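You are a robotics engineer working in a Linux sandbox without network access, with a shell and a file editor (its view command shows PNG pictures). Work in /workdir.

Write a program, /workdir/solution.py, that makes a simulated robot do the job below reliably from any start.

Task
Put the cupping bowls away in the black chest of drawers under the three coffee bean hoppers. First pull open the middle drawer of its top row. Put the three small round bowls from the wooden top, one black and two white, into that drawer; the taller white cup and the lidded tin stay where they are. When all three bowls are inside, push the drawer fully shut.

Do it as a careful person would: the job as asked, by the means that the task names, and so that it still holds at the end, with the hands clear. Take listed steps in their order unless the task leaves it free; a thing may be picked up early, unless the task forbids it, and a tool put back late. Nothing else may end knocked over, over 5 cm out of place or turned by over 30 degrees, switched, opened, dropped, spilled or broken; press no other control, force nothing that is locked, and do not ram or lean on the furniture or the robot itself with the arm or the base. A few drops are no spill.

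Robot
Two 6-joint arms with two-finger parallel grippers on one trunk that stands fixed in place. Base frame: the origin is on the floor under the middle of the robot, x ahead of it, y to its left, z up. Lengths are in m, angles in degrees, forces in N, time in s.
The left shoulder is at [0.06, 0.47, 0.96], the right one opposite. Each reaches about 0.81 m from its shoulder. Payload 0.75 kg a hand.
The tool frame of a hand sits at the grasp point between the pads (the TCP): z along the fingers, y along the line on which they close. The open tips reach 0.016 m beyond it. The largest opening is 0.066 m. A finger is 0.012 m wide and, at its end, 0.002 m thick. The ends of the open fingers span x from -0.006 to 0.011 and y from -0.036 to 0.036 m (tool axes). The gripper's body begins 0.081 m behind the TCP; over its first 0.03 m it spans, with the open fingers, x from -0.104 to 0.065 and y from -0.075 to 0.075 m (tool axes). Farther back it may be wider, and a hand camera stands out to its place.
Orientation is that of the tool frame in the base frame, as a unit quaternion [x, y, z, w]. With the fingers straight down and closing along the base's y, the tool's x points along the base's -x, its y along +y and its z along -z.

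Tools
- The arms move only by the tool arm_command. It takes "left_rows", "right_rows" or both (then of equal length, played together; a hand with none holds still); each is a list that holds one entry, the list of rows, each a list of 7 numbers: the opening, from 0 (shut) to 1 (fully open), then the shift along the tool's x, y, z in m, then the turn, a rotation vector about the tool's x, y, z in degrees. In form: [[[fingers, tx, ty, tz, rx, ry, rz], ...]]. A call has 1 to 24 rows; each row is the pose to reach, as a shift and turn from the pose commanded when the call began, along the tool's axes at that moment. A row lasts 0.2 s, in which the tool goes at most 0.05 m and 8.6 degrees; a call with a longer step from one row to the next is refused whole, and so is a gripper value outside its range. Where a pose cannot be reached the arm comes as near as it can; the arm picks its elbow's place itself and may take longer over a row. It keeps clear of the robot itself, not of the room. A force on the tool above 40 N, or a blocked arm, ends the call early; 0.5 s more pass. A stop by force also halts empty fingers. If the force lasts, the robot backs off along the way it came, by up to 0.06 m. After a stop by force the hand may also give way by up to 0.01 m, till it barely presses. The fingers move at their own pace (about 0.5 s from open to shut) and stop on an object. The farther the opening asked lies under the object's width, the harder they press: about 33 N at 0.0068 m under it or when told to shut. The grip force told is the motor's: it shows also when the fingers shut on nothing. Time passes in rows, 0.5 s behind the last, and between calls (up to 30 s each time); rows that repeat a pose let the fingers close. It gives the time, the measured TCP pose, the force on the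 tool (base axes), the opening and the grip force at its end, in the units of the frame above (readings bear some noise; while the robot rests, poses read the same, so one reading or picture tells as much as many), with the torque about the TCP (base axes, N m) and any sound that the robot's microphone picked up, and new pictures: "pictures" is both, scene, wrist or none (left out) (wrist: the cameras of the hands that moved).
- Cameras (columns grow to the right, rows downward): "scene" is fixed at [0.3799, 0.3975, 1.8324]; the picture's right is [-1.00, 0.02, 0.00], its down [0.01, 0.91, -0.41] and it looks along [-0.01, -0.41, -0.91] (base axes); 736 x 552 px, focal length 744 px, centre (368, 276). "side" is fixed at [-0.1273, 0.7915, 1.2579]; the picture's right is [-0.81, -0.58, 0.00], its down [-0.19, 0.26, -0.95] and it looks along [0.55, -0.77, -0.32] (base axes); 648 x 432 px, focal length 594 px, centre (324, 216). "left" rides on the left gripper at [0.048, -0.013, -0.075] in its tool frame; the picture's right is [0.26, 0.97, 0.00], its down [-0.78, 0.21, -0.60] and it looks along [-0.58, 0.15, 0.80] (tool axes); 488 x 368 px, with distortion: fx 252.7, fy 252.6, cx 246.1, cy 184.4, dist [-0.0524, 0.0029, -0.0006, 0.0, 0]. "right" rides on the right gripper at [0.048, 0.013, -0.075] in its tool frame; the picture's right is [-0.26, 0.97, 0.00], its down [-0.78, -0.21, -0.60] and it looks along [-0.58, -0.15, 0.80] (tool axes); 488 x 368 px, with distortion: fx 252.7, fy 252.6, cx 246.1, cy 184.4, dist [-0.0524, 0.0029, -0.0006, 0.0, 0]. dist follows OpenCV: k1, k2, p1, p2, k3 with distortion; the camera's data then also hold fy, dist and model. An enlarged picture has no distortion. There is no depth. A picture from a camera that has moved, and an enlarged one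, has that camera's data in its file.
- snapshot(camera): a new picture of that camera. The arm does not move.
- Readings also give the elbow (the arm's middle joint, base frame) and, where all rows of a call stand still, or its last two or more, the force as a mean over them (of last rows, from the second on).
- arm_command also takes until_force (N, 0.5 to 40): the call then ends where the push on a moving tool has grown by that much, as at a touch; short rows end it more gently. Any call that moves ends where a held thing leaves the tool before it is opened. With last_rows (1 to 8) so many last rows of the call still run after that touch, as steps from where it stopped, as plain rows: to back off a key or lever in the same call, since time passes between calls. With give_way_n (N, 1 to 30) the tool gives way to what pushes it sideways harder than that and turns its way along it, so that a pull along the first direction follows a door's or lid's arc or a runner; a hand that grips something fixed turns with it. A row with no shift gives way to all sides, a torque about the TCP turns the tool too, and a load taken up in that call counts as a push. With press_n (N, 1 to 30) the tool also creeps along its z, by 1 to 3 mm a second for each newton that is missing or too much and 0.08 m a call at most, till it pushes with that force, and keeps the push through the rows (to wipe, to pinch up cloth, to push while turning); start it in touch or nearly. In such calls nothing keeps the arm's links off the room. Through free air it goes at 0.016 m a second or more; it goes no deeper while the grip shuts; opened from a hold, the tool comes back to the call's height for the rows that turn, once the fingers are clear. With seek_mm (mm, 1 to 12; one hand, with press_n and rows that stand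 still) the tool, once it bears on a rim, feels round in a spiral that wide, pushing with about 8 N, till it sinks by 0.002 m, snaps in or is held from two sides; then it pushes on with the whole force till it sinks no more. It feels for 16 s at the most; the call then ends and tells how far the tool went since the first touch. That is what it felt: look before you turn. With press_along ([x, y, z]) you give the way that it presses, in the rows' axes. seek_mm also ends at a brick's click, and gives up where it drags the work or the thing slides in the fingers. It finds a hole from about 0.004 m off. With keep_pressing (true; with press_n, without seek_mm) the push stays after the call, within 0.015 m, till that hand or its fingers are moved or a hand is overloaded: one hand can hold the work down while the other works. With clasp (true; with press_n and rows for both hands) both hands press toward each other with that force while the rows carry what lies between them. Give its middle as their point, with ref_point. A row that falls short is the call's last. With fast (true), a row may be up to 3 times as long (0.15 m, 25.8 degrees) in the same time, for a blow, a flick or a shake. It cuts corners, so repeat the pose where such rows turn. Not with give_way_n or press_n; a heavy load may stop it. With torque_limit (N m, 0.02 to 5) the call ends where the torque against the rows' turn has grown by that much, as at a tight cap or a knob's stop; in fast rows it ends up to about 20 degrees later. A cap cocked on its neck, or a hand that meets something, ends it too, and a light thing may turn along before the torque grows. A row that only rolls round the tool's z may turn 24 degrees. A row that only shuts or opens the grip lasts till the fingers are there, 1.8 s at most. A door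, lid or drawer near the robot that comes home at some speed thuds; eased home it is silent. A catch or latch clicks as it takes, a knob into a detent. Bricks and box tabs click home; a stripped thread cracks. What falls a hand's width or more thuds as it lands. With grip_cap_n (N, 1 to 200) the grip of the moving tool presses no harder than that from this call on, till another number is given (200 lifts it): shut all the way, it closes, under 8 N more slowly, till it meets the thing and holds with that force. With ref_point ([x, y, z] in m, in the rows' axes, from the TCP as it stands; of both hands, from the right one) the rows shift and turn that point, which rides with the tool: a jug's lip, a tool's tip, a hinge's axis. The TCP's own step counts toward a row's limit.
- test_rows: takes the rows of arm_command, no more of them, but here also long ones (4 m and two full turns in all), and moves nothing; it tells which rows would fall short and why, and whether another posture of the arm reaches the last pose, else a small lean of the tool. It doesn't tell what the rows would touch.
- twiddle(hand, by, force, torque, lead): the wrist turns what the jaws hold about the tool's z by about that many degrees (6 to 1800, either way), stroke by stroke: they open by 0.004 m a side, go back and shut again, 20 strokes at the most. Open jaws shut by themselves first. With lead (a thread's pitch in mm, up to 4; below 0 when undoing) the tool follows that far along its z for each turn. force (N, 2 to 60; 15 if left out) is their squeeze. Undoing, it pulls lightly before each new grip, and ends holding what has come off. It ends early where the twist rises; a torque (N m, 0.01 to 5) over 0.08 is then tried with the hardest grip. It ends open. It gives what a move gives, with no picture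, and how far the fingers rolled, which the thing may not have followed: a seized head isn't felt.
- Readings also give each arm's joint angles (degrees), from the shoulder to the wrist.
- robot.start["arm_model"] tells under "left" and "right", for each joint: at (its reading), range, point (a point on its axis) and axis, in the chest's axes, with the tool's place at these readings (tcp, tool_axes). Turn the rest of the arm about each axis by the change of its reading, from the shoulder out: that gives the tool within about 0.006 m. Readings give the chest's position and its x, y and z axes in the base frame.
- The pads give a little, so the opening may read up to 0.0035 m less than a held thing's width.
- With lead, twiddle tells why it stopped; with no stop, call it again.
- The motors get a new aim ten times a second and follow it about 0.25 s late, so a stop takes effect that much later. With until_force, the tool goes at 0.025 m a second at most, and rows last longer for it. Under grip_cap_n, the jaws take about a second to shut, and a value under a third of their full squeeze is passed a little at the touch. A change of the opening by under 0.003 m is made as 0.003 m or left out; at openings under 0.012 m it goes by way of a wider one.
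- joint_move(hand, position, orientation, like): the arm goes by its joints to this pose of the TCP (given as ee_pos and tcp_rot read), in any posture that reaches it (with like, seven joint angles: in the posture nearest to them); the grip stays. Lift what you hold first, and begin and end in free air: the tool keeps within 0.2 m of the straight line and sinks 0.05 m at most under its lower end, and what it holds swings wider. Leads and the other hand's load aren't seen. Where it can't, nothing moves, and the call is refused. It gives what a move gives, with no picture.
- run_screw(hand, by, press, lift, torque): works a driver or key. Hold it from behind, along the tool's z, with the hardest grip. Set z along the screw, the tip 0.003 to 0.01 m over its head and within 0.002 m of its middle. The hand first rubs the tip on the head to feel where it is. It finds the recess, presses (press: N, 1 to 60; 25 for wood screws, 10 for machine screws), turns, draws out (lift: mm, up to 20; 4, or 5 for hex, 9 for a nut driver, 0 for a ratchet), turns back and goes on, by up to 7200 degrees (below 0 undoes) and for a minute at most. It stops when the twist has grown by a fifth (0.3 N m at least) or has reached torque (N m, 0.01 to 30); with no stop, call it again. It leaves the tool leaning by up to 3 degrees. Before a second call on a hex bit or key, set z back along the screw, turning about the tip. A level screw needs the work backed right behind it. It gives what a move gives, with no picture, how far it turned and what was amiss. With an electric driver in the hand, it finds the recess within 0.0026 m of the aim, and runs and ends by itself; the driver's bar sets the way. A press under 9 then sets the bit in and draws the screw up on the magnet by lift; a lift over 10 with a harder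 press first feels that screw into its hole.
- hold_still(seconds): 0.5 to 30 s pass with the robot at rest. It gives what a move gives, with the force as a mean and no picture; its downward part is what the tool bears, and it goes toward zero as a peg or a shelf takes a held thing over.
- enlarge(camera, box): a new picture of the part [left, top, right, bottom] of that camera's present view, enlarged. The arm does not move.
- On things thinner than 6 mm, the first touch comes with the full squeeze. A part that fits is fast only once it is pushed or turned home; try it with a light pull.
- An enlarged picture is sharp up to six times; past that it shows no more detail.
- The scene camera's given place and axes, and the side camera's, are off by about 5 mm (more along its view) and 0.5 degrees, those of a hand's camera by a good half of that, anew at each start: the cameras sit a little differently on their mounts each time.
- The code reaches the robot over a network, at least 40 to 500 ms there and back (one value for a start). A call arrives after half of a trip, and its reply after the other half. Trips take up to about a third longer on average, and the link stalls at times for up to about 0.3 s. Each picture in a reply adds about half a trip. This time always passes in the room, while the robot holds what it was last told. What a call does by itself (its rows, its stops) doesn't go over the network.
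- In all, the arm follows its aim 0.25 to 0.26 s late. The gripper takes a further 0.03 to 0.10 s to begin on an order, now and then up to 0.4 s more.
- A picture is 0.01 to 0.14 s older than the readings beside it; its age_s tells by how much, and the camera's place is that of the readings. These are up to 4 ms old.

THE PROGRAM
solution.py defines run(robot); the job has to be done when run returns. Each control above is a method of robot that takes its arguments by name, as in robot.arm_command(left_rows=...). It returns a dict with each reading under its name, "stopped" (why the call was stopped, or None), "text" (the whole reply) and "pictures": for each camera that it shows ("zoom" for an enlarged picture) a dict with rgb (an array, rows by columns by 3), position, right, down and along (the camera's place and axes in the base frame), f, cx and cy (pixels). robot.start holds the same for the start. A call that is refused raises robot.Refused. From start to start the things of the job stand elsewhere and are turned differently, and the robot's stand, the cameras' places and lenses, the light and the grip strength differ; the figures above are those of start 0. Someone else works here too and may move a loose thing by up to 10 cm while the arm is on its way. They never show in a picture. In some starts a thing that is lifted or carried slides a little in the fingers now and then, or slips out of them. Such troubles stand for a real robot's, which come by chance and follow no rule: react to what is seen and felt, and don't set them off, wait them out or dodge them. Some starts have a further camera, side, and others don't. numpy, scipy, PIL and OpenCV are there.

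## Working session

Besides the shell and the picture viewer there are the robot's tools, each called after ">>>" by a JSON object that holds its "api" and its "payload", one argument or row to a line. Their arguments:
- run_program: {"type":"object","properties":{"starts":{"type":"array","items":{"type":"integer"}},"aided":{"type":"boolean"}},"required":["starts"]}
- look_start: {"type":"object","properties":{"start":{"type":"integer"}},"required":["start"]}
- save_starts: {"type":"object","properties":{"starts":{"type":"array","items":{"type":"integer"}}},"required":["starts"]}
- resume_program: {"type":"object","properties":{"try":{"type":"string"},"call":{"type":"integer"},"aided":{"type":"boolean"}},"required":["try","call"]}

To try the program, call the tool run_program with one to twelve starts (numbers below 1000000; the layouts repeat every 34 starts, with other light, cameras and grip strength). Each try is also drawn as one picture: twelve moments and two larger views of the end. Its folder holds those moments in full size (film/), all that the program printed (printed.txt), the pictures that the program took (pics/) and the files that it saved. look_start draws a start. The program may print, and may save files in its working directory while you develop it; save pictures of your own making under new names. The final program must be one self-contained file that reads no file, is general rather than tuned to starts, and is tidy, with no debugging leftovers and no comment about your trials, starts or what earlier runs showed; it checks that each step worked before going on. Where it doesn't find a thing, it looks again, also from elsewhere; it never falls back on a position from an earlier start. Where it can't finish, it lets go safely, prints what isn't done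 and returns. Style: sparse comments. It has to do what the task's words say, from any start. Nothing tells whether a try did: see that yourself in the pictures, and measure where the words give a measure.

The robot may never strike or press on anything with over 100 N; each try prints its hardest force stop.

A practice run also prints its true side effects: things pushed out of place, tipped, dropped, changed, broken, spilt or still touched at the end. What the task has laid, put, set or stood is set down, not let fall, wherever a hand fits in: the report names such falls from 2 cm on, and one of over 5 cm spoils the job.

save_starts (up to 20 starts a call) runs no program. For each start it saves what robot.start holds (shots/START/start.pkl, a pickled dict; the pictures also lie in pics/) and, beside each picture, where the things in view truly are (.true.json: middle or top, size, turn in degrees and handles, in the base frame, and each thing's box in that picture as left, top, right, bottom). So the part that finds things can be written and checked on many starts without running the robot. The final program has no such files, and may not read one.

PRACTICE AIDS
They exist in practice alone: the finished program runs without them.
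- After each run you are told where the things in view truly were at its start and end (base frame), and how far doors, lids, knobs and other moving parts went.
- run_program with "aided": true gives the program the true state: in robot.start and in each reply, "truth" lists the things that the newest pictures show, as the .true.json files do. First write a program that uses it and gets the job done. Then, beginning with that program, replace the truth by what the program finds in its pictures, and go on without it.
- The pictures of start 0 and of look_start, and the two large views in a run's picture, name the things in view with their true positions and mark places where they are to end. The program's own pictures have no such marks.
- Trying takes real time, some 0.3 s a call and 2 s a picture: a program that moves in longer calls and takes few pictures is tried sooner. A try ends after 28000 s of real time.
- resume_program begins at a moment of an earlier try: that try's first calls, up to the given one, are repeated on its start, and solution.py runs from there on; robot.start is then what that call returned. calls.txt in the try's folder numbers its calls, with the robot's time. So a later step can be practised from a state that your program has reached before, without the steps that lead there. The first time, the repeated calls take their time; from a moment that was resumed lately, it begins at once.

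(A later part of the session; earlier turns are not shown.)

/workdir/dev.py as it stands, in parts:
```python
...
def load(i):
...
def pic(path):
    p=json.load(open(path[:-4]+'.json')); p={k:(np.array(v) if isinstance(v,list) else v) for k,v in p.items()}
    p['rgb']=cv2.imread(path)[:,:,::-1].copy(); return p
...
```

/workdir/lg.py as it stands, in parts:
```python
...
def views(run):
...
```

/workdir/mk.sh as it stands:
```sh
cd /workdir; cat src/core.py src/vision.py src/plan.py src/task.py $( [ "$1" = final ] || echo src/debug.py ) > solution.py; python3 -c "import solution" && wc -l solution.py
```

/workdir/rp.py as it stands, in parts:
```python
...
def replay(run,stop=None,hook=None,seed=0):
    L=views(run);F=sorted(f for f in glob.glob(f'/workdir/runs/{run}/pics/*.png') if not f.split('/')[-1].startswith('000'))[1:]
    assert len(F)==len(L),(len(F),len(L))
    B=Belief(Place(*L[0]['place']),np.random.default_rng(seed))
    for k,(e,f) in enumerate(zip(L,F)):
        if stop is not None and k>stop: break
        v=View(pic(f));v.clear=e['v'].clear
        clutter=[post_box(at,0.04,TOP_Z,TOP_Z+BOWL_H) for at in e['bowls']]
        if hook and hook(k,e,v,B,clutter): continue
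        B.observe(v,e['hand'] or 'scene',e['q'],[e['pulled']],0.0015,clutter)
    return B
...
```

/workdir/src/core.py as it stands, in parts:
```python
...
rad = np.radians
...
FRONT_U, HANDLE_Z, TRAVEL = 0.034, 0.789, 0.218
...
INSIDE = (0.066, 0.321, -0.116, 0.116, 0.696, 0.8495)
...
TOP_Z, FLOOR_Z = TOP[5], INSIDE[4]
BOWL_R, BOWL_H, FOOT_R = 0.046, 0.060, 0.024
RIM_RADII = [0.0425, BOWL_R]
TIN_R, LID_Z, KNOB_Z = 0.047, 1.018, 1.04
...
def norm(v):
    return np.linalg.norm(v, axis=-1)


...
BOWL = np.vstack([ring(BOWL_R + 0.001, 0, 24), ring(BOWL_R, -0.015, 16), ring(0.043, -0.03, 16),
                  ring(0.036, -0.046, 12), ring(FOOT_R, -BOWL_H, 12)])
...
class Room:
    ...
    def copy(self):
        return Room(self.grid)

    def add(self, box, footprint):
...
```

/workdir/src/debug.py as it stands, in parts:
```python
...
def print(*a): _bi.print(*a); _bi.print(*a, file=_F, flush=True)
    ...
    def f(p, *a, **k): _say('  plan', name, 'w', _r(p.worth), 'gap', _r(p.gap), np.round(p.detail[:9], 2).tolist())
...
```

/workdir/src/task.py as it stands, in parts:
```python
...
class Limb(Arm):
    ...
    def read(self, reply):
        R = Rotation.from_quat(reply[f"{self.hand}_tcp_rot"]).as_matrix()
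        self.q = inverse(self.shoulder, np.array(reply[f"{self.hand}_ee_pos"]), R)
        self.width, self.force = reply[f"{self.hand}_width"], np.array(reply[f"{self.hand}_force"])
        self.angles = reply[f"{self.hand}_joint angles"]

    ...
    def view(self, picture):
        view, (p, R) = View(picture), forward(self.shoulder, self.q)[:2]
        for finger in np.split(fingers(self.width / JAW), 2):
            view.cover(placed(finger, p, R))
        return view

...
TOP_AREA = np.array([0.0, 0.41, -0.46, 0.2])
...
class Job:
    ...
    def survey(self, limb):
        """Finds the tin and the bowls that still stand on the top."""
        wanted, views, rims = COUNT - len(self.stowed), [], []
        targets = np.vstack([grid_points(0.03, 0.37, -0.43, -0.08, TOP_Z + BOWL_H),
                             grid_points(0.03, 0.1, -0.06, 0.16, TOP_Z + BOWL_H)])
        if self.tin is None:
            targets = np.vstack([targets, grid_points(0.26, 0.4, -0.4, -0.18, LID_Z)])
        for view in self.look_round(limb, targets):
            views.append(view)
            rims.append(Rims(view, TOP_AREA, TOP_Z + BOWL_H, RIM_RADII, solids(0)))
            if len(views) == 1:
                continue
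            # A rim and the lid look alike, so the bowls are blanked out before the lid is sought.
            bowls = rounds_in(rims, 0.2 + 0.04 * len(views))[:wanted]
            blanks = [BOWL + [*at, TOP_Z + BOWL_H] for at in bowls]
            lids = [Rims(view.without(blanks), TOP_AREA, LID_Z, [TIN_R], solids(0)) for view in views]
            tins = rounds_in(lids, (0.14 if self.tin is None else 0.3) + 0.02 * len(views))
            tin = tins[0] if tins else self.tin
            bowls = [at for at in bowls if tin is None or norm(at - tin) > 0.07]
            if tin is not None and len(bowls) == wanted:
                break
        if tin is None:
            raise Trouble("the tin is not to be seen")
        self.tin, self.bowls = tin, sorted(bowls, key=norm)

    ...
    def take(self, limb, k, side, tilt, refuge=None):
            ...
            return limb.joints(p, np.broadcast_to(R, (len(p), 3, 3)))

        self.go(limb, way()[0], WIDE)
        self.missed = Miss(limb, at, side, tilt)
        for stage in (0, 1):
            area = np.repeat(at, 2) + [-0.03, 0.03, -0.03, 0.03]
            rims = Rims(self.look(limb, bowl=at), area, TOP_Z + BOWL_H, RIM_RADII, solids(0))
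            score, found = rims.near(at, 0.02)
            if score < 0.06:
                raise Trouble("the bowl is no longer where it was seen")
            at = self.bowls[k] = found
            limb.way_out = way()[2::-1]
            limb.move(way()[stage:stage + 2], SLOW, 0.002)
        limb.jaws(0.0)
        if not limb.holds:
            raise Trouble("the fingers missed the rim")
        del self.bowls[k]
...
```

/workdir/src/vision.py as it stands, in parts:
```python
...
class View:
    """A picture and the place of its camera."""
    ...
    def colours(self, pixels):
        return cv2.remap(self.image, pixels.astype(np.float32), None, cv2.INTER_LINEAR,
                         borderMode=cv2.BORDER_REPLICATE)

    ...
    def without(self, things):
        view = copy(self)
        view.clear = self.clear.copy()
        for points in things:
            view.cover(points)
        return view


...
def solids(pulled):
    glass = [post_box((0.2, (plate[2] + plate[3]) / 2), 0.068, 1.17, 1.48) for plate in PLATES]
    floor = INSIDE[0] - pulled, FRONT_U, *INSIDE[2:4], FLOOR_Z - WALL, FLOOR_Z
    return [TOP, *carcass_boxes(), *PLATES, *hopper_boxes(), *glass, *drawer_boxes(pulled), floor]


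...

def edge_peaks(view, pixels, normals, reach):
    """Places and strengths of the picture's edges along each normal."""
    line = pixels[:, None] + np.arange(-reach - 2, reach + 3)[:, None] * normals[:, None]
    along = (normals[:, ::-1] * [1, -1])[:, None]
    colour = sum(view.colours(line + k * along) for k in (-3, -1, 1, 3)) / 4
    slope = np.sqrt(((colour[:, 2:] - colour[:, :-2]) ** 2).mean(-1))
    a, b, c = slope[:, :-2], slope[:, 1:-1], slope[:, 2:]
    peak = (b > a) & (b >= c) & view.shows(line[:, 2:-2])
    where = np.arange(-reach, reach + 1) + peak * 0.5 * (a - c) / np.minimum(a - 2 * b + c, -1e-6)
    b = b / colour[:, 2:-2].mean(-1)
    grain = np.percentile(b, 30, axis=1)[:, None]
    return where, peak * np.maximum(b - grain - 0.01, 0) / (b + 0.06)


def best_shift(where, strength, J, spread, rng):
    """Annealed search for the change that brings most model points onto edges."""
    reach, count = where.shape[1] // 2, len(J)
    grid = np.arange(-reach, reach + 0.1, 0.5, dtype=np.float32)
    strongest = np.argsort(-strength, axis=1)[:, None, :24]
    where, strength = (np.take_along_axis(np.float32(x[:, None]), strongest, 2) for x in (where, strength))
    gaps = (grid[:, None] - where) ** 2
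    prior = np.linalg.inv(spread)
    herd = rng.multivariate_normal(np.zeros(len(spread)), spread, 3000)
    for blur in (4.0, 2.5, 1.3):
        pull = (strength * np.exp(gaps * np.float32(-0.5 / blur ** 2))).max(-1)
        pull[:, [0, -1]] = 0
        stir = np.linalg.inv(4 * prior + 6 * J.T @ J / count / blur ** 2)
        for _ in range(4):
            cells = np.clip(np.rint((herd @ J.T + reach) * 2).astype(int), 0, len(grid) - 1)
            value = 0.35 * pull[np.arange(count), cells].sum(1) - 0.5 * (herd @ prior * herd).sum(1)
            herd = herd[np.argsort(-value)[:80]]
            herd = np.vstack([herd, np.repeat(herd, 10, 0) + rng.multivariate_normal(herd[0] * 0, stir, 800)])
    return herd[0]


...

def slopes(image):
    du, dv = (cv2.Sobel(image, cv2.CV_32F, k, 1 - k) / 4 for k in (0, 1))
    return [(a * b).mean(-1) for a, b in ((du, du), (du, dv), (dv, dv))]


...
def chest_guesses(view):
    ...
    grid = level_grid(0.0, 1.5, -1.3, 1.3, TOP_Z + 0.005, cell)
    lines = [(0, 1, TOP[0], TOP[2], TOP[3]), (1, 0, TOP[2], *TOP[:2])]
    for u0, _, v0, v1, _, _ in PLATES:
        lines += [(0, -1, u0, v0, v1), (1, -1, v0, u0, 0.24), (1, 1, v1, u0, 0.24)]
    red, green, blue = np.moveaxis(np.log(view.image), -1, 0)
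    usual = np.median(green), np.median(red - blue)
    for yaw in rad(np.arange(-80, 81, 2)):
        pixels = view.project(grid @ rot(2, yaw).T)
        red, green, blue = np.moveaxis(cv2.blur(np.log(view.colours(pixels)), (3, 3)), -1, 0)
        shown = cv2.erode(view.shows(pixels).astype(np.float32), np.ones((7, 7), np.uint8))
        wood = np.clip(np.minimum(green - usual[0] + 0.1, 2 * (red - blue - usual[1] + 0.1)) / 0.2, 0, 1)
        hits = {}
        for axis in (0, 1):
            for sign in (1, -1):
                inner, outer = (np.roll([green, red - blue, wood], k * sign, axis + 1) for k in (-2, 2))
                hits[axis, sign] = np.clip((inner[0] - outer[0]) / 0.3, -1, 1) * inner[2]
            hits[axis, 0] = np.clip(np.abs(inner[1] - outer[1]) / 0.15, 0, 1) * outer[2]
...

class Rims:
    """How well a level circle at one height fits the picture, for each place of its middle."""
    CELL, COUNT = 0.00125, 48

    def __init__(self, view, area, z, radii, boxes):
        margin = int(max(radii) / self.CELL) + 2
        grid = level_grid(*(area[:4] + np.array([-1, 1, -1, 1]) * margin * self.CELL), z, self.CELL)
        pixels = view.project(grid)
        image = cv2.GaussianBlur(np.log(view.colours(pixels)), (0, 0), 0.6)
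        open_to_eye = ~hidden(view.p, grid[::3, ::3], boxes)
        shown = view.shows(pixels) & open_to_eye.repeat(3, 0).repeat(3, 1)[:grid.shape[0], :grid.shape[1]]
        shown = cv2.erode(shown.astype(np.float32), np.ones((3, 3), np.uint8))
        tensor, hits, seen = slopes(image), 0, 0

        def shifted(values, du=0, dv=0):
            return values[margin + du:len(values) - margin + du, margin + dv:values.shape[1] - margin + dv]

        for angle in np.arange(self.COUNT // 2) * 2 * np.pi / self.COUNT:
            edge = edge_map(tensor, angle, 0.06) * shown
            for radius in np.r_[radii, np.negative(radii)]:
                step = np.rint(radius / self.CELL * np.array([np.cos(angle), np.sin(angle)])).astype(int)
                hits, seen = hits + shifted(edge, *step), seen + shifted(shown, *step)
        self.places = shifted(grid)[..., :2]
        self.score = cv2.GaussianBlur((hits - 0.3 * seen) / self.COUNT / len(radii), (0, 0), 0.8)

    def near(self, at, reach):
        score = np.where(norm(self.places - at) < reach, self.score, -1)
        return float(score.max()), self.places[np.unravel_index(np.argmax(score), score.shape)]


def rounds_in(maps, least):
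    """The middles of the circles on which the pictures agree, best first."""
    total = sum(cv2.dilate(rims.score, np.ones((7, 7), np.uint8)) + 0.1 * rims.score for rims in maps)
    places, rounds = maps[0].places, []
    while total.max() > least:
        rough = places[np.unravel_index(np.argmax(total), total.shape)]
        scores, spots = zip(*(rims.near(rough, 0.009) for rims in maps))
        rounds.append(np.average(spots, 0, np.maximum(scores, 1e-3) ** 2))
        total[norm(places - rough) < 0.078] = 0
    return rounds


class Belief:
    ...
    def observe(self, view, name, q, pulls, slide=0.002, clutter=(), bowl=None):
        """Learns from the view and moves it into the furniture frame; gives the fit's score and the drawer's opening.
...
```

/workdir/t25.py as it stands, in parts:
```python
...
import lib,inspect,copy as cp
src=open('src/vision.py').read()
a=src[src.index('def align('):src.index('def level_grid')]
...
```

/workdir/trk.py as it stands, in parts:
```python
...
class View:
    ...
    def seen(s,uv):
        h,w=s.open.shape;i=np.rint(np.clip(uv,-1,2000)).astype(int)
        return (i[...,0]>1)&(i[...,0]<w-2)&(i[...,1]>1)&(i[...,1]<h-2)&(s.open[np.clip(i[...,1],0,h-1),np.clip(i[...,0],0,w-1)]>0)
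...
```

View /workdir/view/k.png

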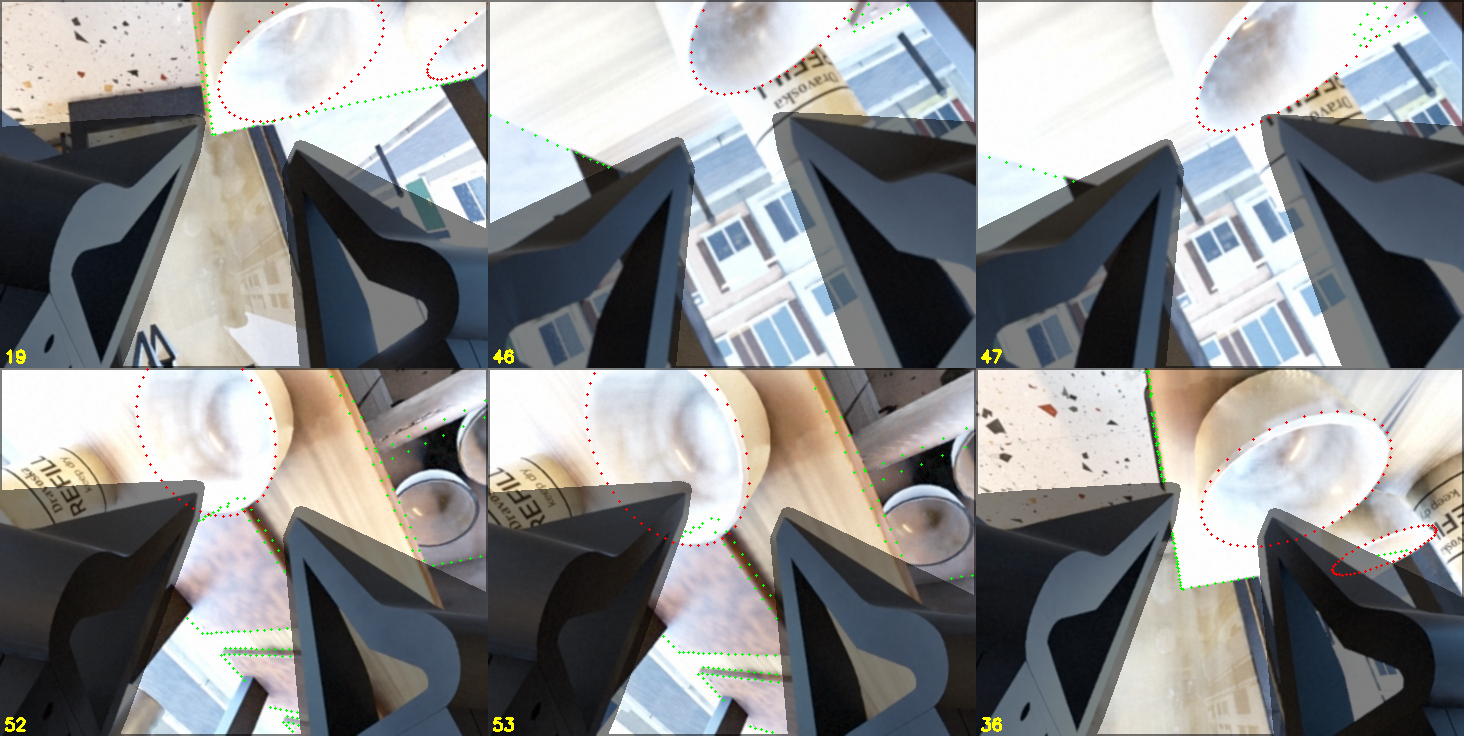

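```bash
cd /workdir && cat > t31.py <<'E'
from rp import *
import lib
src=open('src/vision.py').read()
a=src[src.index('class Rims'):src.index('def rounds_in')].replace("np.log(view.colours(pixels))","TONE[0](view.colours(pixels))")
lib.TONE=[np.log];exec(a,lib.__dict__);Rims=lib.Rims
tones={'log':np.log,'a':lambda c:np.log(c)-.15*np.log(276-c),'b':lambda c:np.log(c)-.3*np.log(280-c),'c':lambda c:np.log(c)-.3*np.log(274-c),'d':lambda c:np.log(c)-.6*np.log(285-c)}
rng=np.random.default_rng(0);out=[]
for run in sys.argv[2:]:
    L=views(run);F=sorted(f for f in glob.glob(f'/workdir/runs/{run}/pics/*.png') if not f.split('/')[-1].startswith('000'))[1:]
    if len(F)!=len(L): print('skip',run);continue
    for k,e in enumerate(L):
        if e['step']=='take' and not e['grip']:
            v=e['v'];v.image=View(pic(F[k])).image;at=min(e['bowls'],key=lambda b:norm(b-e['pose'][0][:2]))
            fake=[at+.06*np.array([np.cos(t),np.sin(t)]) for t in np.arange(6)*1.05]
            fake=[f for f in fake if all(norm(f-b)>.04 for b in e['bowls'])]
            r=dict(run=run,k=k,sat=(v.image[v.clear>0].min(-1)>260).mean())
            for n,t in tones.items():
                lib.TONE[0]=t;R=Rims(v,np.repeat(at,2)+[-.085,.085,-.085,.085],.96,RIM_RADII,solids(0))
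                s,p=R.near(at,.02);r[n]=(s,norm(p-at),[R.near(f,.02)[0] for f in fake])
            out.append(r)
pickle.dump(out,open(sys.argv[1],'wb'))
E
R=($(ls runs | grep -E "^(025|029|020)")); n=${#R[@]}
(timeout 560 python3 t31.py r1.pkl ${R[@]:0:$((n/2))} > o1.txt 2>&1 & timeout 560 python3 t31.py r2.pkl ${R[@]:$((n/2))} > o2.txt 2>&1; wait); cat o1.txt o2.txt
cat > t32.py <<'E'
import pickle,numpy as np
O=pickle.load(open('r1.pkl','rb'))+pickle.load(open('r2.pkl','rb'));N=['log','a','b','c','d']
for r in sorted(O,key=lambda r:r['log'][0])[:22]: print(r['run'],r['k'],'sat %.2f'%r['sat'],*['%s %.2f/%d'%(n,r[n][0],r[n][1]*1e3) for n in N])
for n in N:
    T=np.array([r[n][0] for r in O]);Fk=np.concatenate([r[n][2] for r in O]);print(n,'true',np.percentile(T,[3,5,10,50]).round(2),'fake',np.percentile(Fk,[50,90,97,99,100]).round(2),'err',np.percentile([r[n][1]*1e3 for r in O],[50,90]).round(1))
E
python3 t32.py
```

```text
025_start2064 38 sat 0.00 log -0.03/19 a 0.00/19 b 0.02/19 c 0.03/19 d 0.05/19
020_start139 27 sat 0.00 log -0.01/16 a -0.01/16 b -0.00/16 c -0.00/16 d 0.01/16
029_start4039 48 sat 0.00 log 0.00/15 a 0.02/15 b 0.04/15 c 0.04/15 d 0.06/14
025_start2044 45 sat 0.00 log 0.01/19 a 0.02/19 b 0.03/19 c 0.03/19 d 0.05/19
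029_start4012 19 sat 0.16 log 0.04/10 a 0.15/10 b 0.18/10 c 0.22/10 d 0.21/10
029_start4039 33 sat 0.01 log 0.05/19 a 0.09/18 b 0.11/18 c 0.12/18 d 0.14/18
020_start148 8 sat 0.00 log 0.06/19 a 0.07/19 b 0.08/19 c 0.08/19 d 0.09/19
025_start2047 39 sat 0.00 log 0.06/19 a 0.10/19 b 0.12/18 c 0.13/18 d 0.15/19
029_start3019 33 sat 0.00 log 0.07/19 a 0.09/19 b 0.10/19 c 0.11/19 d 0.12/19
029_start4012 47 sat 0.37 log 0.07/2 a 0.16/2 b 0.18/2 c 0.20/2 d 0.20/2
029_start4039 54 sat 0.02 log 0.09/1 a 0.14/1 b 0.17/1 c 0.17/1 d 0.19/1
029_start4012 52 sat 0.20 log 0.09/2 a 0.19/2 b 0.21/2 c 0.23/1 d 0.24/1
025_start2047 38 sat 0.00 log 0.10/18 a 0.15/18 b 0.17/18 c 0.18/18 d 0.20/18
025_start2073 42 sat 0.02 log 0.10/5 a 0.24/5 b 0.29/5 c 0.32/5 d 0.34/5
025_start2067 30 sat 0.00 log 0.11/10 a 0.16/9 b 0.18/9 c 0.19/9 d 0.20/9
029_start4012 46 sat 0.18 log 0.11/2 a 0.18/2 b 0.20/3 c 0.22/3 d 0.22/3
025_start2073 36 sat 0.07 log 0.11/5 a 0.22/5 b 0.25/5 c 0.27/5 d 0.28/5
025_start2073 20 sat 0.01 log 0.12/1 a 0.19/1 b 0.22/1 c 0.23/1 d 0.24/1
029_start4012 53 sat 0.11 log 0.13/0 a 0.21/1 b 0.23/1 c 0.25/1 d 0.26/1
029_start3019 20 sat 0.06 log 0.13/0 a 0.21/1 b 0.23/1 c 0.25/1 d 0.25/1
029_start3019 34 sat 0.00 log 0.13/1 a 0.16/1 b 0.18/1 c 0.18/1 d 0.20/1
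020_start139 39 sat 0.00 log 0.14/1 a 0.17/1 b 0.18/1 c 0.19/1 d 0.21/1
log true [0.07 0.1  0.14 0.24] fake [-0.03  0.01  0.03  0.04  0.3 ] err [1.3 5. ]
a true [0.13 0.16 0.19 0.29] fake [-0.02  0.02  0.04  0.06  0.34] err [1.3 5. ]
b true [0.15 0.18 0.21 0.31] fake [-0.01  0.03  0.05  0.06  0.36] err [1.3 4.9]
c true [0.15 0.19 0.22 0.32] fake [-0.01  0.03  0.05  0.07  0.36] err [1.8 4.9]
d true [0.17 0.2  0.24 0.33] fake [0.   0.04 0.06 0.08 0.38] err [1.8 4.9]
```

```bash
cd /workdir && cat > t33.py <<'E'
from rp import *
import lib,re
src=open('src/vision.py').read()
a=src[src.index('class Rims'):src.index('def rounds_in')].replace("np.log(view.colours(pixels))","TONE[0](view.colours(pixels))")
lib.TONE=[np.log];exec(a,lib.__dict__);Rims=lib.Rims
tones={'log':np.log,'b':lambda c:np.log(c)-.3*np.log(280-c)}
out=[]
def totals(maps,true,avoid=()):
    total=sum(cv2.dilate(r.score,np.ones((7,7),np.uint8))+.1*r.score for r in maps);P=maps[0].places
    T=[total[norm(P-t)<.012].max() for t in true]
    for t in [*true,*avoid]: total[norm(P-t)<.075]=-1
    return T,total.max()
for run in sys.argv[2:]:
    L=views(run);F=sorted(f for f in glob.glob(f'/workdir/runs/{run}/pics/*.png') if not f.split('/')[-1].startswith('000'))[1:]
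    ks=[]
    for l in open(f'runs/{run}/log.txt'):
        if 'SURVEY' in l or 'INSPECT' in l: ks=[]
        m=re.search(r' look (\d+)',l)
        if m: ks.append(int(m[1]))
        m=re.search(r' bowls (\[.*?\]\]|\[\]) tin (\[.*?\])',l);m2=re.search(r' stowed (\[.*\])',l)
        if not (m or m2): continue
        V=[]
        for k in ks[:2]: v=L[k]['v'];v.image=View(pic(F[k])).image;V.append(v)
        r=dict(run=run,k=ks,kind='top' if m else 'drawer');pulled=L[ks[0]]['pulled']
        for n,t in tones.items():
            lib.TONE[0]=t
            if m:
                bowls=list(np.array(eval(m[1])).reshape(-1,2)/1e3);tin=np.array(eval(m[2]))/1e3
                r[n]=totals([Rims(v,TOP_AREA,.96,RIM_RADII,solids(0)) for v in V],bowls,[tin])
                bl=[BOWL+[*at,.96] for at in bowls]
                r[n+'lid']=totals([Rims(v.without(bl),TOP_AREA,LID_Z,[TIN_R],solids(0)) for v in V],[tin])
            else:
                area=np.array([INSIDE[0]-TRAVEL+.03,INSIDE[1]-TRAVEL-.03,-.085,.085])
                r[n]=totals([Rims(v,area,FLOOR_Z+BOWL_H,RIM_RADII,solids(pulled)) for v in V],list(np.array(eval(m2[1])).reshape(-1,2)/1e3+[TRAVEL-pulled,0]))
        out.append(r)
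    pickle.dump(out,open(sys.argv[1],'wb'))
E
R=($(ls runs | grep -E "^(025|029|020)")); n=${#R[@]}
(timeout 560 python3 t33.py r1.pkl ${R[@]:0:$((n/2))} > o1.txt 2>&1 & timeout 560 python3 t33.py r2.pkl ${R[@]:$((n/2))} > o2.txt 2>&1; wait); cat o1.txt o2.txt
cat > t34.py <<'E'
import pickle,numpy as np
O=pickle.load(open('r1.pkl','rb'))+pickle.load(open('r2.pkl','rb'));print(len(O),len({r['run'] for r in O}))
for kind,suf in (('top',''),('top','lid'),('drawer','')):
  for n in ('log','b'):
    R=[r[n+suf] for r in O if r['kind']==kind];T=np.concatenate([x[0] for x in R]);Fk=np.array([x[1] for x in R])
    M=[min(x[0])-x[1] for x in R if x[0]]
    print(kind,suf,n,'true',np.percentile(T,[0,2,5,10,50]).round(2),'fake',np.percentile(Fk,[50,90,97,100]).round(2),'margin',np.percentile(M,[0,2,5,50]).round(2))
E
python3 t34.py
```

```text
277 28
top  log true [0.23 0.36 0.41 0.45 0.69] fake [0.08 0.11 0.14 0.16] margin [0.13 0.21 0.28 0.53]
top  b true [0.37 0.54 0.62 0.69 0.88] fake [0.1  0.13 0.16 0.23] margin [0.28 0.36 0.46 0.73]
top lid log true [0.   0.09 0.11 0.18 0.42] fake [0.09 0.11 0.15 0.2 ] margin [-0.08  0.01  0.03  0.32]
top lid b true [0.   0.11 0.22 0.31 0.55] fake [0.1  0.14 0.16 0.21] margin [-0.11  0.03  0.1   0.44]
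drawer  log true [0.48 0.53 0.55 0.59 0.79] fake [0.04 0.08 0.11 0.13] margin [0.41 0.45 0.47 0.69]
drawer  b true [0.5  0.55 0.56 0.61 0.81] fake [0.05 0.1  0.12 0.14] margin [0.42 0.46 0.48 0.71]
```

```bash
cd /workdir && python3 - <<'E'
import pickle,numpy as np
O=pickle.load(open('r1.pkl','rb'))+pickle.load(open('r2.pkl','rb'));seen=set()
for r in O:
    if r['kind']=='top' and r['run'] not in seen:
        seen.add(r['run']);print(r['run'][9:],len(r['k']),'%.2f/%.2f -> %.2f/%.2f'%(r['loglid'][0][0],r['loglid'][1],r['blid'][0][0],r['blid'][1]),end=' | ')
def edit(p,pairs):
    s=open(p).read()
    for a,b in pairs:
        assert s.count(a)==1,(a,s.count(a));s=s.replace(a,b)
    open(p,'w').write(s)
edit('src/vision.py',[("        image = cv2.GaussianBlur(np.log(view.colours(pixels)), (0, 0), 0.6)\n","        image = cv2.GaussianBlur(stretched(view.colours(pixels)), (0, 0), 0.6)\n"),
('''def slopes(image):
''','''def stretched(colours):
    """Spreads both the shadows and the highlights, where a white rim lies on a bright top."""
    return np.log(colours) - 0.3 * np.log(280 - colours)


def slopes(image):
''')])
edit('src/task.py',[("if score < 0.06:","if score < 0.09:"),("(0.14 if self.tin is None else 0.3)","(0.18 if self.tin is None else 0.32)"),("rounds_in(rims, 0.2 + 0.04 * len(views))","rounds_in(rims, 0.22 + 0.04 * len(views))")])
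E
sh mk.sh
```

```text
132 5 0.89/0.15 -> 1.03/0.16 | 136 7 0.41/0.10 -> 0.47/0.11 | 137 5 0.46/0.09 -> 0.74/0.09 | 139 7 0.59/0.16 -> 0.73/0.17 | 140 7 0.37/0.10 -> 0.43/0.12 | 141 5 0.65/0.20 -> 0.80/0.21 | 143 8 0.55/0.06 -> 0.83/0.10 | 148 5 0.33/0.08 -> 0.46/0.09 | 150 5 0.81/0.13 -> 1.05/0.15 | 155 5 0.40/0.17 -> 0.50/0.19 | 2040 7 0.73/0.09 -> 0.94/0.12 | 2041 5 0.51/0.11 -> 0.70/0.13 | 2043 7 0.54/0.09 -> 0.80/0.15 | 2044 7 0.67/0.06 -> 0.88/0.07 | 2046 7 0.55/0.08 -> 0.73/0.12 | 2047 7 0.41/0.10 -> 0.51/0.12 | 2048 7 0.38/0.11 -> 0.42/0.14 | 2050 5 0.53/0.14 -> 0.77/0.16 | 2064 7 0.40/0.09 -> 0.54/0.10 | 2067 7 0.64/0.09 -> 0.81/0.13 | 2069 5 0.45/0.10 -> 0.69/0.13 | 2073 7 0.30/0.07 -> 0.47/0.09 | 3019 7 0.50/0.08 -> 0.65/0.08 | 4012 7 0.20/0.08 -> 0.64/0.14 | 4020 7 0.47/0.10 -> 0.60/0.15 | 4039 7 0.29/0.08 -> 0.45/0.09 | 4041 5 0.75/0.10 -> 0.95/0.12 | 4045 7 0.64/0.09 -> 0.80/0.11 | 1675 solution.py
```

>>> {"api": "run_program", "payload": {
  "starts": [4039,4012,3019,4073,4075,4019]
}}

```text
start 4039: the program ran to its end; ended at 440 s after 198 calls; force stops 0; side effects: none; picture: runs/030_start4039/film.png
truly, at the start (base frame, m): top spare lid drawer middle [0.623, 0.285, 0.754], slid to 0.0 (shut 0.0, open 0.218); cupping bowl middle [0.57, 0.06, 0.93], turned 90.0 degrees; cupping bowl middle [0.55, 0.18, 0.93], turned 90.0 degrees; cupping bowl middle [0.653, -0.066, 0.93], turned 46.0 degrees; decaf bean bin lever middle [0.645, 0.154, 1.166], turned to -0.0 degrees (shut 0.0, open 50.0); kenya bean bin lever middle [0.645, 0.364, 1.166], turned to -0.0 degrees (shut 0.0, open 50.0)
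truly, at the end (base frame, m): top spare lid drawer middle [0.623, 0.285, 0.754], slid to -0.0 (shut 0.0, open 0.218); cupping bowl middle [0.633, 0.346, 0.726], turned -125.0 degrees; cupping bowl middle [0.709, 0.286, 0.726], turned 103.0 degrees; cupping bowl middle [0.631, 0.237, 0.726], turned 26.0 degrees; brazil bean bin lever middle [0.645, 0.574, 1.166], turned to -0.0 degrees (shut 0.0, open 50.0); kenya bean bin lever middle [0.645, 0.364, 1.166], turned to -0.0 degrees (shut 0.0, open 50.0)
truly, parts that move: top spare lid drawer slides from 0 (shut) to 218 (open) mm: 0 at the start, 0 to 218.4 on the way, -0 at the end; decaf bean bin lever turns from 0 (shut) to 50 (open) degrees: -0 at the start, -0 to -0 on the way, -0 at the end; kenya bean bin lever turns from 0 (shut) to 50 (open) degrees: -0 at the start, -0 to -0 on the way, -0 at the end; brazil bean bin lever turns from 0 (shut) to 50 (open) degrees: -0 at the start, -0 to -0 on the way, -0 at the end; decaf bean bin hopper lid turns from 0 (shut) to 100 (open) degrees: -0 at the start, -0 to -0 on the way, -0 at the end; second spare lid drawer slides from 0 (shut) to 218 (open) mm: 0 at the start, 0 to 0 on the way, 0 at the end; top sachet drawer slides from 0 (shut) to 218 (open) mm: 0 at the start, 0 to 0 on the way, 0 at the end; top napkin drawer slides from 0 (shut) to 218 (open) mm: 0 at the start, 0 to 0 on the way, 0 at the end
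Done: the three bowls are in the drawer and it is shut.
cpu 108 looks 48 MB 259

start 4012: the program ran to its end; ended at 443 s after 193 calls; force stops 0; side effects: none; picture: runs/030_start4012/film.png
truly, at the start (base frame, m): top spare lid drawer middle [0.573, 0.235, 0.754], slid to 0.0 (shut 0.0, open 0.218); cupping bowl middle [0.48, -0.07, 0.93], turned 162.0 degrees; cupping bowl middle [0.5, 0.066, 0.93], turned 90.0 degrees; cupping bowl middle [0.625, -0.064, 0.93], turned 90.0 degrees; decaf bean bin lever middle [0.595, 0.104, 1.166], turned to -0.0 degrees (shut 0.0, open 50.0); kenya bean bin lever middle [0.595, 0.314, 1.166], turned to -0.0 degrees (shut 0.0, open 50.0); brazil bean bin lever middle [0.595, 0.524, 1.166], turned to -0.0 degrees (shut 0.0, open 50.0)
truly, at the end (base frame, m): top spare lid drawer middle [0.573, 0.235, 0.754], slid to -0.0 (shut 0.0, open 0.218); cupping bowl middle [0.576, 0.168, 0.726], turned 99.0 degrees; cupping bowl middle [0.66, 0.234, 0.726], turned 93.0 degrees; cupping bowl middle [0.574, 0.287, 0.726], turned -130.0 degrees; brazil bean bin lever middle [0.595, 0.524, 1.166], turned to -0.0 degrees (shut 0.0, open 50.0); kenya bean bin lever middle [0.595, 0.314, 1.166], turned to -0.0 degrees (shut 0.0, open 50.0); bean cup middle [0.62, 0.58, 0.955], turned 90.0 degrees
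truly, parts that move: top spare lid drawer slides from 0 (shut) to 218 (open) mm: 0 at the start, 0 to 218.4 on the way, -0 at the end; decaf bean bin lever turns from 0 (shut) to 50 (open) degrees: -0 at the start, -0 to -0 on the way, -0 at the end; kenya bean bin lever turns from 0 (shut) to 50 (open) degrees: -0 at the start, -0 to -0 on the way, -0 at the end; brazil bean bin lever turns from 0 (shut) to 50 (open) degrees: -0 at the start, -0 to -0 on the way, -0 at the end; top sachet drawer slides from 0 (shut) to 218 (open) mm: 0 at the start, 0 to 0 on the way, 0 at the end; second spare lid drawer slides from 0 (shut) to 218 (open) mm: 0 at the start, 0 to 0 on the way, 0 at the end; top napkin drawer slides from 0 (shut) to 218 (open) mm: 0 at the start, 0 to 0 on the way, 0 at the end; second napkin drawer slides from 0 (shut) to 218 (open) mm: 0 at the start, 0 to 0 on the way, 0 at the end
Done: the three bowls are in the drawer and it is shut.
cpu 112 looks 50 MB 258

start 3019: the program ran to its end; ended at 563 s after 228 calls; force stops 0; side effects: none; picture: runs/030_start3019/film.png
truly, at the start (base frame, m): top spare lid drawer middle [0.623, 0.285, 0.754], slid to 0.0 (shut 0.0, open 0.218); cupping bowl middle [0.57, 0.06, 0.93], turned 90.0 degrees; cupping bowl middle [0.55, 0.18, 0.93], turned 90.0 degrees; cupping bowl middle [0.653, -0.066, 0.93], turned 46.0 degrees; decaf bean bin lever middle [0.645, 0.154, 1.166], turned to -0.0 degrees (shut 0.0, open 50.0); kenya bean bin lever middle [0.645, 0.364, 1.166], turned to -0.0 degrees (shut 0.0, open 50.0)
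truly, at the end (base frame, m): top spare lid drawer middle [0.623, 0.285, 0.754], slid to -0.0 (shut 0.0, open 0.218); cupping bowl middle [0.621, 0.35, 0.726], turned -120.0 degrees; cupping bowl middle [0.71, 0.295, 0.726], turned 126.0 degrees; cupping bowl middle [0.617, 0.236, 0.726], turned 20.0 degrees; brazil bean bin lever middle [0.645, 0.574, 1.166], turned to -0.0 degrees (shut 0.0, open 50.0); kenya bean bin lever middle [0.645, 0.364, 1.166], turned to -0.0 degrees (shut 0.0, open 50.0)
truly, parts that move: top spare lid drawer slides from 0 (shut) to 218 (open) mm: 0 at the start, 0 to 213.2 on the way, -0 at the end; decaf bean bin lever turns from 0 (shut) to 50 (open) degrees: -0 at the start, -0 to -0 on the way, -0 at the end; kenya bean bin lever turns from 0 (shut) to 50 (open) degrees: -0 at the start, -0 to -0 on the way, -0 at the end; brazil bean bin lever turns from 0 (shut) to 50 (open) degrees: -0 at the start, -0 to -0 on the way, -0 at the end; decaf bean bin hopper lid turns from 0 (shut) to 100 (open) degrees: -0 at the start, -0 to -0 on the way, -0 at the end; top sachet drawer slides from 0 (shut) to 218 (open) mm: 0 at the start, 0 to 0 on the way, 0 at the end; second spare lid drawer slides from 0 (shut) to 218 (open) mm: 0 at the start, 0 to 0 on the way, 0 at the end; top napkin drawer slides from 0 (shut) to 218 (open) mm: 0 at the start, 0 to 0 on the way, 0 at the end
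Trying again: the bowl is no longer where it was seen
Done: the three bowls are in the drawer and it is shut.
cpu 144 looks 60 MB 259

start 4073: the program ran to its end; ended at 458 s after 201 calls; force stops 0; side effects: none; picture: runs/030_start4073/film.png
truly, at the start (base frame, m): top spare lid drawer middle [0.623, 0.285, 0.754], slid to 0.0 (shut 0.0, open 0.218); cupping bowl middle [0.57, 0.06, 0.93], turned 90.0 degrees; cupping bowl middle [0.55, 0.18, 0.93], turned 90.0 degrees; cupping bowl middle [0.653, -0.066, 0.93], turned 46.0 degrees; decaf bean bin lever middle [0.645, 0.154, 1.166], turned to -0.0 degrees (shut 0.0, open 50.0); kenya bean bin lever middle [0.645, 0.364, 1.166], turned to -0.0 degrees (shut 0.0, open 50.0)
truly, at the end (base frame, m): top spare lid drawer middle [0.623, 0.285, 0.754], slid to -0.0 (shut 0.0, open 0.218); cupping bowl middle [0.623, 0.342, 0.726], turned -139.0 degrees; cupping bowl middle [0.723, 0.299, 0.726], turned 137.0 degrees; cupping bowl middle [0.624, 0.239, 0.726], turned 27.0 degrees; kenya bean bin lever middle [0.645, 0.364, 1.166], turned to -0.0 degrees (shut 0.0, open 50.0)
truly, parts that move: top spare lid drawer slides from 0 (shut) to 218 (open) mm: 0 at the start, 0 to 218.4 on the way, -0 at the end; decaf bean bin lever turns from 0 (shut) to 50 (open) degrees: -0 at the start, -0 to -0 on the way, -0 at the end; kenya bean bin lever turns from 0 (shut) to 50 (open) degrees: -0 at the start, -0 to -0 on the way, -0 at the end; top sachet drawer slides from 0 (shut) to 218 (open) mm: 0 at the start, 0 to 0 on the way, 0 at the end; second spare lid drawer slides from 0 (shut) to 218 (open) mm: 0 at the start, 0 to 0 on the way, 0 at the end; top napkin drawer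 slides from 0 (shut) to 218 (open) mm: 0 at the start, 0 to 0 on the way, 0 at the end; second napkin drawer slides from 0 (shut) to 218 (open) mm: 0 at the start, 0 to 0 on the way, 0 at the end; second sachet drawer slides from 0 (shut) to 218 (open) mm: 0 at the start, 0 to 0 on the way, 0 at the end
Done: the three bowls are in the drawer and it is shut.
cpu 113 looks 50 MB 258

start 4075: the program ran to its end; ended at 476 s after 188 calls; force stops 0; side effects: none; picture: runs/030_start4075/film.png
truly, at the start (base frame, m): top spare lid drawer middle [0.673, 0.335, 0.754], slid to 0.0 (shut 0.0, open 0.218); cupping bowl middle [0.62, 0.042, 0.93], turned 90.0 degrees; cupping bowl middle [0.6, 0.162, 0.93], turned 90.0 degrees; cupping bowl middle [0.66, -0.074, 0.93], turned 94.0 degrees; decaf bean bin lever middle [0.695, 0.204, 1.166], turned to -0.0 degrees (shut 0.0, open 50.0); kenya bean bin lever middle [0.695, 0.414, 1.166], turned to -0.0 degrees (shut 0.0, open 50.0)
truly, at the end (base frame, m): top spare lid drawer middle [0.673, 0.335, 0.754], slid to -0.0 (shut 0.0, open 0.218); cupping bowl middle [0.685, 0.379, 0.726], turned -117.0 degrees; cupping bowl middle [0.766, 0.339, 0.726], turned 140.0 degrees; cupping bowl middle [0.669, 0.275, 0.726], turned 45.0 degrees
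truly, parts that move: top spare lid drawer slides from 0 (shut) to 218 (open) mm: 0 at the start, 0 to 218.4 on the way, -0 at the end; decaf bean bin lever turns from 0 (shut) to 50 (open) degrees: -0 at the start, -0 to -0 on the way, -0 at the end; kenya bean bin lever turns from 0 (shut) to 50 (open) degrees: -0 at the start, -0 to -0 on the way, -0 at the end; brazil bean bin lever turns from 0 (shut) to 50 (open) degrees: -0 at the start, -0 to -0 on the way, -0 at the end; second spare lid drawer slides from 0 (shut) to 218 (open) mm: 0 at the start, 0 to 0 on the way, 0 at the end; top napkin drawer slides from 0 (shut) to 218 (open) mm: 0 at the start, 0 to 0 on the way, 0 at the end; top sachet drawer slides from 0 (shut) to 218 (open) mm: 0 at the start, 0 to 0 on the way, 0 at the end; second napkin drawer slides from 0 (shut) to 218 (open) mm: 0 at the start, 0 to 0 on the way, 0 at the end
Done: the three bowls are in the drawer and it is shut.
cpu 117 looks 52 MB 258

start 4019: the program ran to its end; ended at 508 s after 215 calls; force stops 0; side effects: none; picture: runs/030_start4019/film.png
truly, at the start (base frame, m): top spare lid drawer middle [0.573, 0.135, 0.754], slid to 0.0 (shut 0.0, open 0.218); cupping bowl middle [0.486, -0.132, 0.93], turned -113.0 degrees; cupping bowl middle [0.5, 0.014, 0.93], turned 90.0 degrees; cupping bowl middle [0.732, -0.202, 0.93], turned 18.0 degrees; kenya bean bin lever middle [0.595, 0.214, 1.166], turned to -0.0 degrees (shut 0.0, open 50.0); decaf bean bin lever middle [0.595, 0.004, 1.166], turned to -0.0 degrees (shut 0.0, open 50.0); brazil bean bin lever middle [0.595, 0.424, 1.166], turned to -0.0 degrees (shut 0.0, open 50.0)
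truly, at the end (base frame, m): top spare lid drawer middle [0.573, 0.135, 0.754], slid to -0.0 (shut 0.0, open 0.218); cupping bowl middle [0.567, 0.076, 0.726], turned -108.0 degrees; cupping bowl middle [0.664, 0.129, 0.726], turned 93.0 degrees; cupping bowl middle [0.575, 0.187, 0.726], turned -146.0 degrees; brazil bean bin lever middle [0.595, 0.424, 1.166], turned to -0.0 degrees (shut 0.0, open 50.0); locker door ten middle [0.201, 0.823, 1.208], turned to 0.0 degrees (shut 0.0, open 95.0); locker door fourteen middle [0.201, 0.823, 0.982], turned to 0.0 degrees (shut 0.0, open 95.0); locker door eleven middle [0.401, 0.823, 1.208], turned to 0.0 degrees (shut 0.0, open 95.0); locker door fifteen middle [0.401, 0.823, 0.982], turned to 0.0 degrees (shut 0.0, open 95.0); bean cup middle [0.62, 0.48, 0.955], turned 90.0 degrees; kenya bean bin lever middle [0.595, 0.214, 1.166], turned to -0.0 degrees (shut 0.0, open 50.0); locker door nine middle [0.001, 0.823, 1.208], turned to 0.0 degrees (shut 0.0, open 95.0)
truly, parts that move: top spare lid drawer slides from 0 (shut) to 218 (open) mm: 0 at the start, 0 to 218.4 on the way, -0 at the end; kenya bean bin lever turns from 0 (shut) to 50 (open) degrees: -0 at the start, -0 to -0 on the way, -0 at the end; decaf bean bin lever turns from 0 (shut) to 50 (open) degrees: -0 at the start, -0 to -0 on the way, -0 at the end; brazil bean bin lever turns from 0 (shut) to 50 (open) degrees: -0 at the start, -0 to -0 on the way, -0 at the end; locker door ten turns from 0 (shut) to 95 (open) degrees: 0 at the start, 0 to 0 on the way, 0 at the end; locker door fourteen turns from 0 (shut) to 95 (open) degrees: 0 at the start, 0 to 0 on the way, 0 at the end; locker door eleven turns from 0 (shut) to 95 (open) degrees: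 0 at the start, 0 to 0 on the way, 0 at the end; locker door fifteen turns from 0 (shut) to 95 (open) degrees: 0 at the start, 0 to 0 on the way, 0 at the end
Done: the three bowls are in the drawer and it is shut.
cpu 145 looks 58 MB 260
```

```bash
cd /workdir && for r in 4039 4012 3019 4073 4075 4019; do echo "== $r"; grep -E "TAKE|  near|Trying|LEARN|halt|stopped|REFUSED" runs/030_start$r/log.txt | sed -E 's/^ *[0-9.]+ +//; s/(TAKE [a-z])[a-z]+ [0-9] (-?1)[.0]* (-?[0-9.]{4})[0-9]*/\n\1 \2 \3/; s/near ([-0-9.]+) \[[^]]*\] moved/\1/' | tr '\n' ' ' | sed 's/ TAKE/\n  TAKE/g' | cut -c1-150; echo; done; grep -E "tin \[" runs/030_start3019/log.txt | sed 's/ base.*//'
```

```text
== 4039

  TAKE l -1 0.71 0.36 [2, 0] 0.33 [1, 0] 
  TAKE l -1 0.41 0.26 [2, 1] 0.23 [-1, 0] LEARN_JOINTS right 
  TAKE r 1 0.83 0.14 [-16, 0] 0.09 [0, 2] 
  TAKE l 1 0.33 0.38 [-3, -1] 0.34 [0, -1] 

== 4012

  TAKE l -1 0.65 0.36 [1, 1] 0.29 [0, 1] 
  TAKE l 1 0.53 0.21 [-6, -4] 0.3 [3, 2] LEARN_JOINTS right 
  TAKE r -1 -0.83 0.34 [1, -1] 0.31 [0, 0] 
  TAKE l -1 0.28 0.26 [0, 0] 0.24 [0, 0] 

== 3019

  TAKE l -1 0.77 0.33 [0, -1] 0.33 [0, 0] 
  TAKE l -1 0.31 0.29 [0, 1] 0.24 [-1, -1] LEARN_JOINTS right 
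  TAKE r 1 0.83 0.15 [-14, 0] 0.24 [-2, 0] 
  TAKE l 1 0.39 0.31 [-1, -3] -0.0 [19, -3] Trying again: the bowl is no longer where it was seen 
  TAKE l 1 -0.83 0.36 [-2, -3] 0.3 [1, 2] 
  TAKE l 1 0.29 0.41 [1, 0] 0.34 [-2, -1] 

== 4073

  TAKE l -1 0.68 0.35 [0, 0] 0.31 [0, 0] 
  TAKE l -1 0.39 0.28 [1, 0] 0.25 [-1, 0] LEARN_JOINTS right 
  TAKE r 1 0.83 0.18 [-2, 0] 0.19 [-4, -1] 
  TAKE l 1 0.36 0.32 [-3, -1] 0.34 [0, 0] 

== 4075

  TAKE l -1 0.70 0.36 [1, -1] 0.31 [0, 0] 
  TAKE l -1 0.70 0.22 [1, 0] 0.18 [0, 0] LEARN_JOINTS right 
  TAKE r 1 0.83 0.19 [0, -6] 0.14 [0, 1] 
  TAKE l 1 -0.83 0.26 [-2, -1] 0.31 [3, 2] 
  TAKE l 1 0.37 0.36 [0, -1] 0.29 [-1, 0] 

== 4019

  TAKE l -1 0.74 0.35 [-1, 0] 0.34 [1, 0] LEARN_JOINTS right 
  TAKE r 1 0.69 0.24 [-2, -1] 0.21 [-1, 0] 
  TAKE l 1 0.41 0.39 [-2, -1] 0.37 [0, 1] 
  TAKE r -1 -0.83 0.34 [4, 0] 0.29 [0, 0] 
  TAKE l -1 0.23 0.29 [0, 0] 0.25 [-1, 0] 

  27.8  bowls [[64, -108], [88, -227], [169, -353]] tin [291, -207]
 108.9  bowls [[65, -106], [88, -226], [169, -352]] tin [289, -206]
 176.5  bowls [[88, -225], [169, -351]] tin [289, -205]
 252.0  bowls [[169, -352]] tin [288, -206]
 299.1  bowls [[169, -352]] tin [294, -209]
 346.3  bowls [[64, -251]] tin [294, -209]
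 376.3  bowls [[148, -280]] tin [288, -206]
 424.4  bowls [[69, -165]] tin [288, -206]
```

```bash
cd /workdir && rm -rf src_bak6 && cp -r src src_bak6 && cat > t35.py <<'E'
from rp import *
import lib,copy as cp
src=open('src/vision.py').read()
a=src[src.index('def edge_peaks('):src.index('def best_shift')]
a=a.replace("    slope = np.sqrt(","    level = colour\n    if G['tone']: colour = colour + 0 * level + G['tone'] * 100 * (np.log(280) - np.log(280 - colour) - colour / 280)\n    slope = np.sqrt(").replace("b = b / colour[","b = b / level[")
G=lib.G=dict(tone=0,wide=1);exec(a,lib.__dict__)
al=lib.align
def align2(view,edges,boxes,spread,rng):
    s=spread.copy();s[:6,:6]+=np.diag(np.r_[[.002]*3,rad([.5]*3)]**2)*G['wide'];return al(view,edges,boxes,s,rng)
lib.align=align2
def fit(v,at):
    r=Rims(v,np.repeat(at,2)+[-.04,.04,-.04,.04],.96,RIM_RADII,solids(0));s,p=r.near(at,.03);return round(s,2),*((p-at)*1e3).round().astype(int).tolist()
MODES=[(0,0),(0,2),(.7,0),(.7,2)];res={}
for run in sys.argv[2:]:
    st=dict(at=None,prev=-5,B=None)
    def hook(k,e,v,B,cl):
        G.update(tone=0,wide=0)
        if e['step']=='take' and not e['grip']:
            if k!=st['prev']+1:
                st['at']=min(e['bowls'],key=lambda b:norm(b-e['pose'][0][:2]));st['B']=[cp.deepcopy(B) for _ in MODES]
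            st['prev']=k;at=st['at'];out=[]
            for (t,w),C in zip(MODES,st['B']):
                G.update(tone=t,wide=w);x=copy(v);sc=C.observe(x,e['hand'],e['q'],[e['pulled']],.0015,cl,at)[0];out.append((*fit(x,at),round(sc)))
            G.update(tone=0,wide=0);res[run,k]=(e['hand'],out)
            B.observe(v,e['hand'],e['q'],[e['pulled']],.0015,cl,at);return True
    replay(run,None,hook)
    pickle.dump(res,open(sys.argv[1],'wb'))
E
(timeout 560 python3 t35.py r1.pkl 030_start4039 030_start3019 029_start4039 030_start4075 029_start4012 025_start2047 025_start2064 > o1.txt 2>&1 & timeout 560 python3 t35.py r2.pkl 030_start4073 029_start3019 025_start2069 029_start4041 030_start4012 025_start2073 025_start2044 > o2.txt 2>&1; wait); cat o1.txt o2.txt
python3 - <<'E'
import pickle,numpy as np
R={**pickle.load(open('/workdir/r1.pkl','rb')),**pickle.load(open('/workdir/r2.pkl','rb'))}
for (run,k),(h,o) in R.items():
    if max(np.hypot(x[1],x[2]) for x in o)>6: print(run.replace('_start',' '),k,h[0],*o)
A=np.array([o for h,o in R.values()]);A=A[A[:,:,0].max(1)>.07]
print(len(A),A[:,:,0].mean(0).round(3),np.percentile(np.hypot(A[:,:,1],A[:,:,2]),[50,90,97],axis=0).round(1))
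E
```

```text
030 4039 33 r (0.14, -15, 1, 1) (0.14, -15, 1, 3) (0.17, -4, 1, 23) (0.16, -4, 1, 22)
030 4039 34 r (0.09, -16, 2, -4) (0.09, -16, 2, 4) (0.16, -4, 1, 22) (0.16, -4, 1, 25)
030 3019 33 r (0.15, -12, 1, 7) (0.15, -4, 1, 8) (0.15, -4, 1, 15) (0.15, -4, 1, 17)
030 3019 34 r (0.28, -6, -1, 12) (0.28, -4, 0, 21) (0.28, -2, -1, 32) (0.28, -4, -1, 33)
030 3019 40 l (-0.01, 18, -4, 1) (-0.01, 18, -3, 3) (-0.01, 18, -3, 6) (-0.01, 18, -3, 7)
029 4039 48 l (0.04, -5, 16, 30) (0.04, -6, 16, 31) (0.04, -6, 16, 36) (0.04, -6, 16, 38)
029 4012 19 l (0.18, -9, -5, 3) (0.18, -9, -5, 4) (0.19, -7, -4, 22) (0.19, -7, -4, 24)
029 4012 47 r (0.18, -5, -4, 0) (0.18, -5, -4, 2) (0.18, -5, -3, 20) (0.18, -5, -3, 23)
025 2064 38 r (0.04, 6, 29, -7) (0.04, 6, 29, -6) (0.04, 6, 29, -1) (0.04, 6, 29, 0)
029 3019 33 r (0.12, -12, 0, 4) (0.12, -2, 0, 8) (0.12, -2, 0, 13) (0.12, -4, 0, 12)
029 3019 34 r (0.27, -6, -1, 15) (0.26, 0, 0, 24) (0.25, -1, 0, 27) (0.26, -1, 0, 34)
030 4012 19 l (0.21, -6, -3, 10) (0.21, -6, -3, 11) (0.21, -6, -3, 32) (0.21, -6, -3, 34)
025 2044 45 l (0.03, -11, 24, 9) (0.03, -11, 24, 10) (0.03, -7, 15, 13) (0.03, -11, 24, 16)
139 [0.289 0.289 0.29  0.29 ] [[1.4 1.4 1.4 1.4]
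 [5.  4.1 4.1 4.1]
 [9.8 6.3 5.  4.9]]
```

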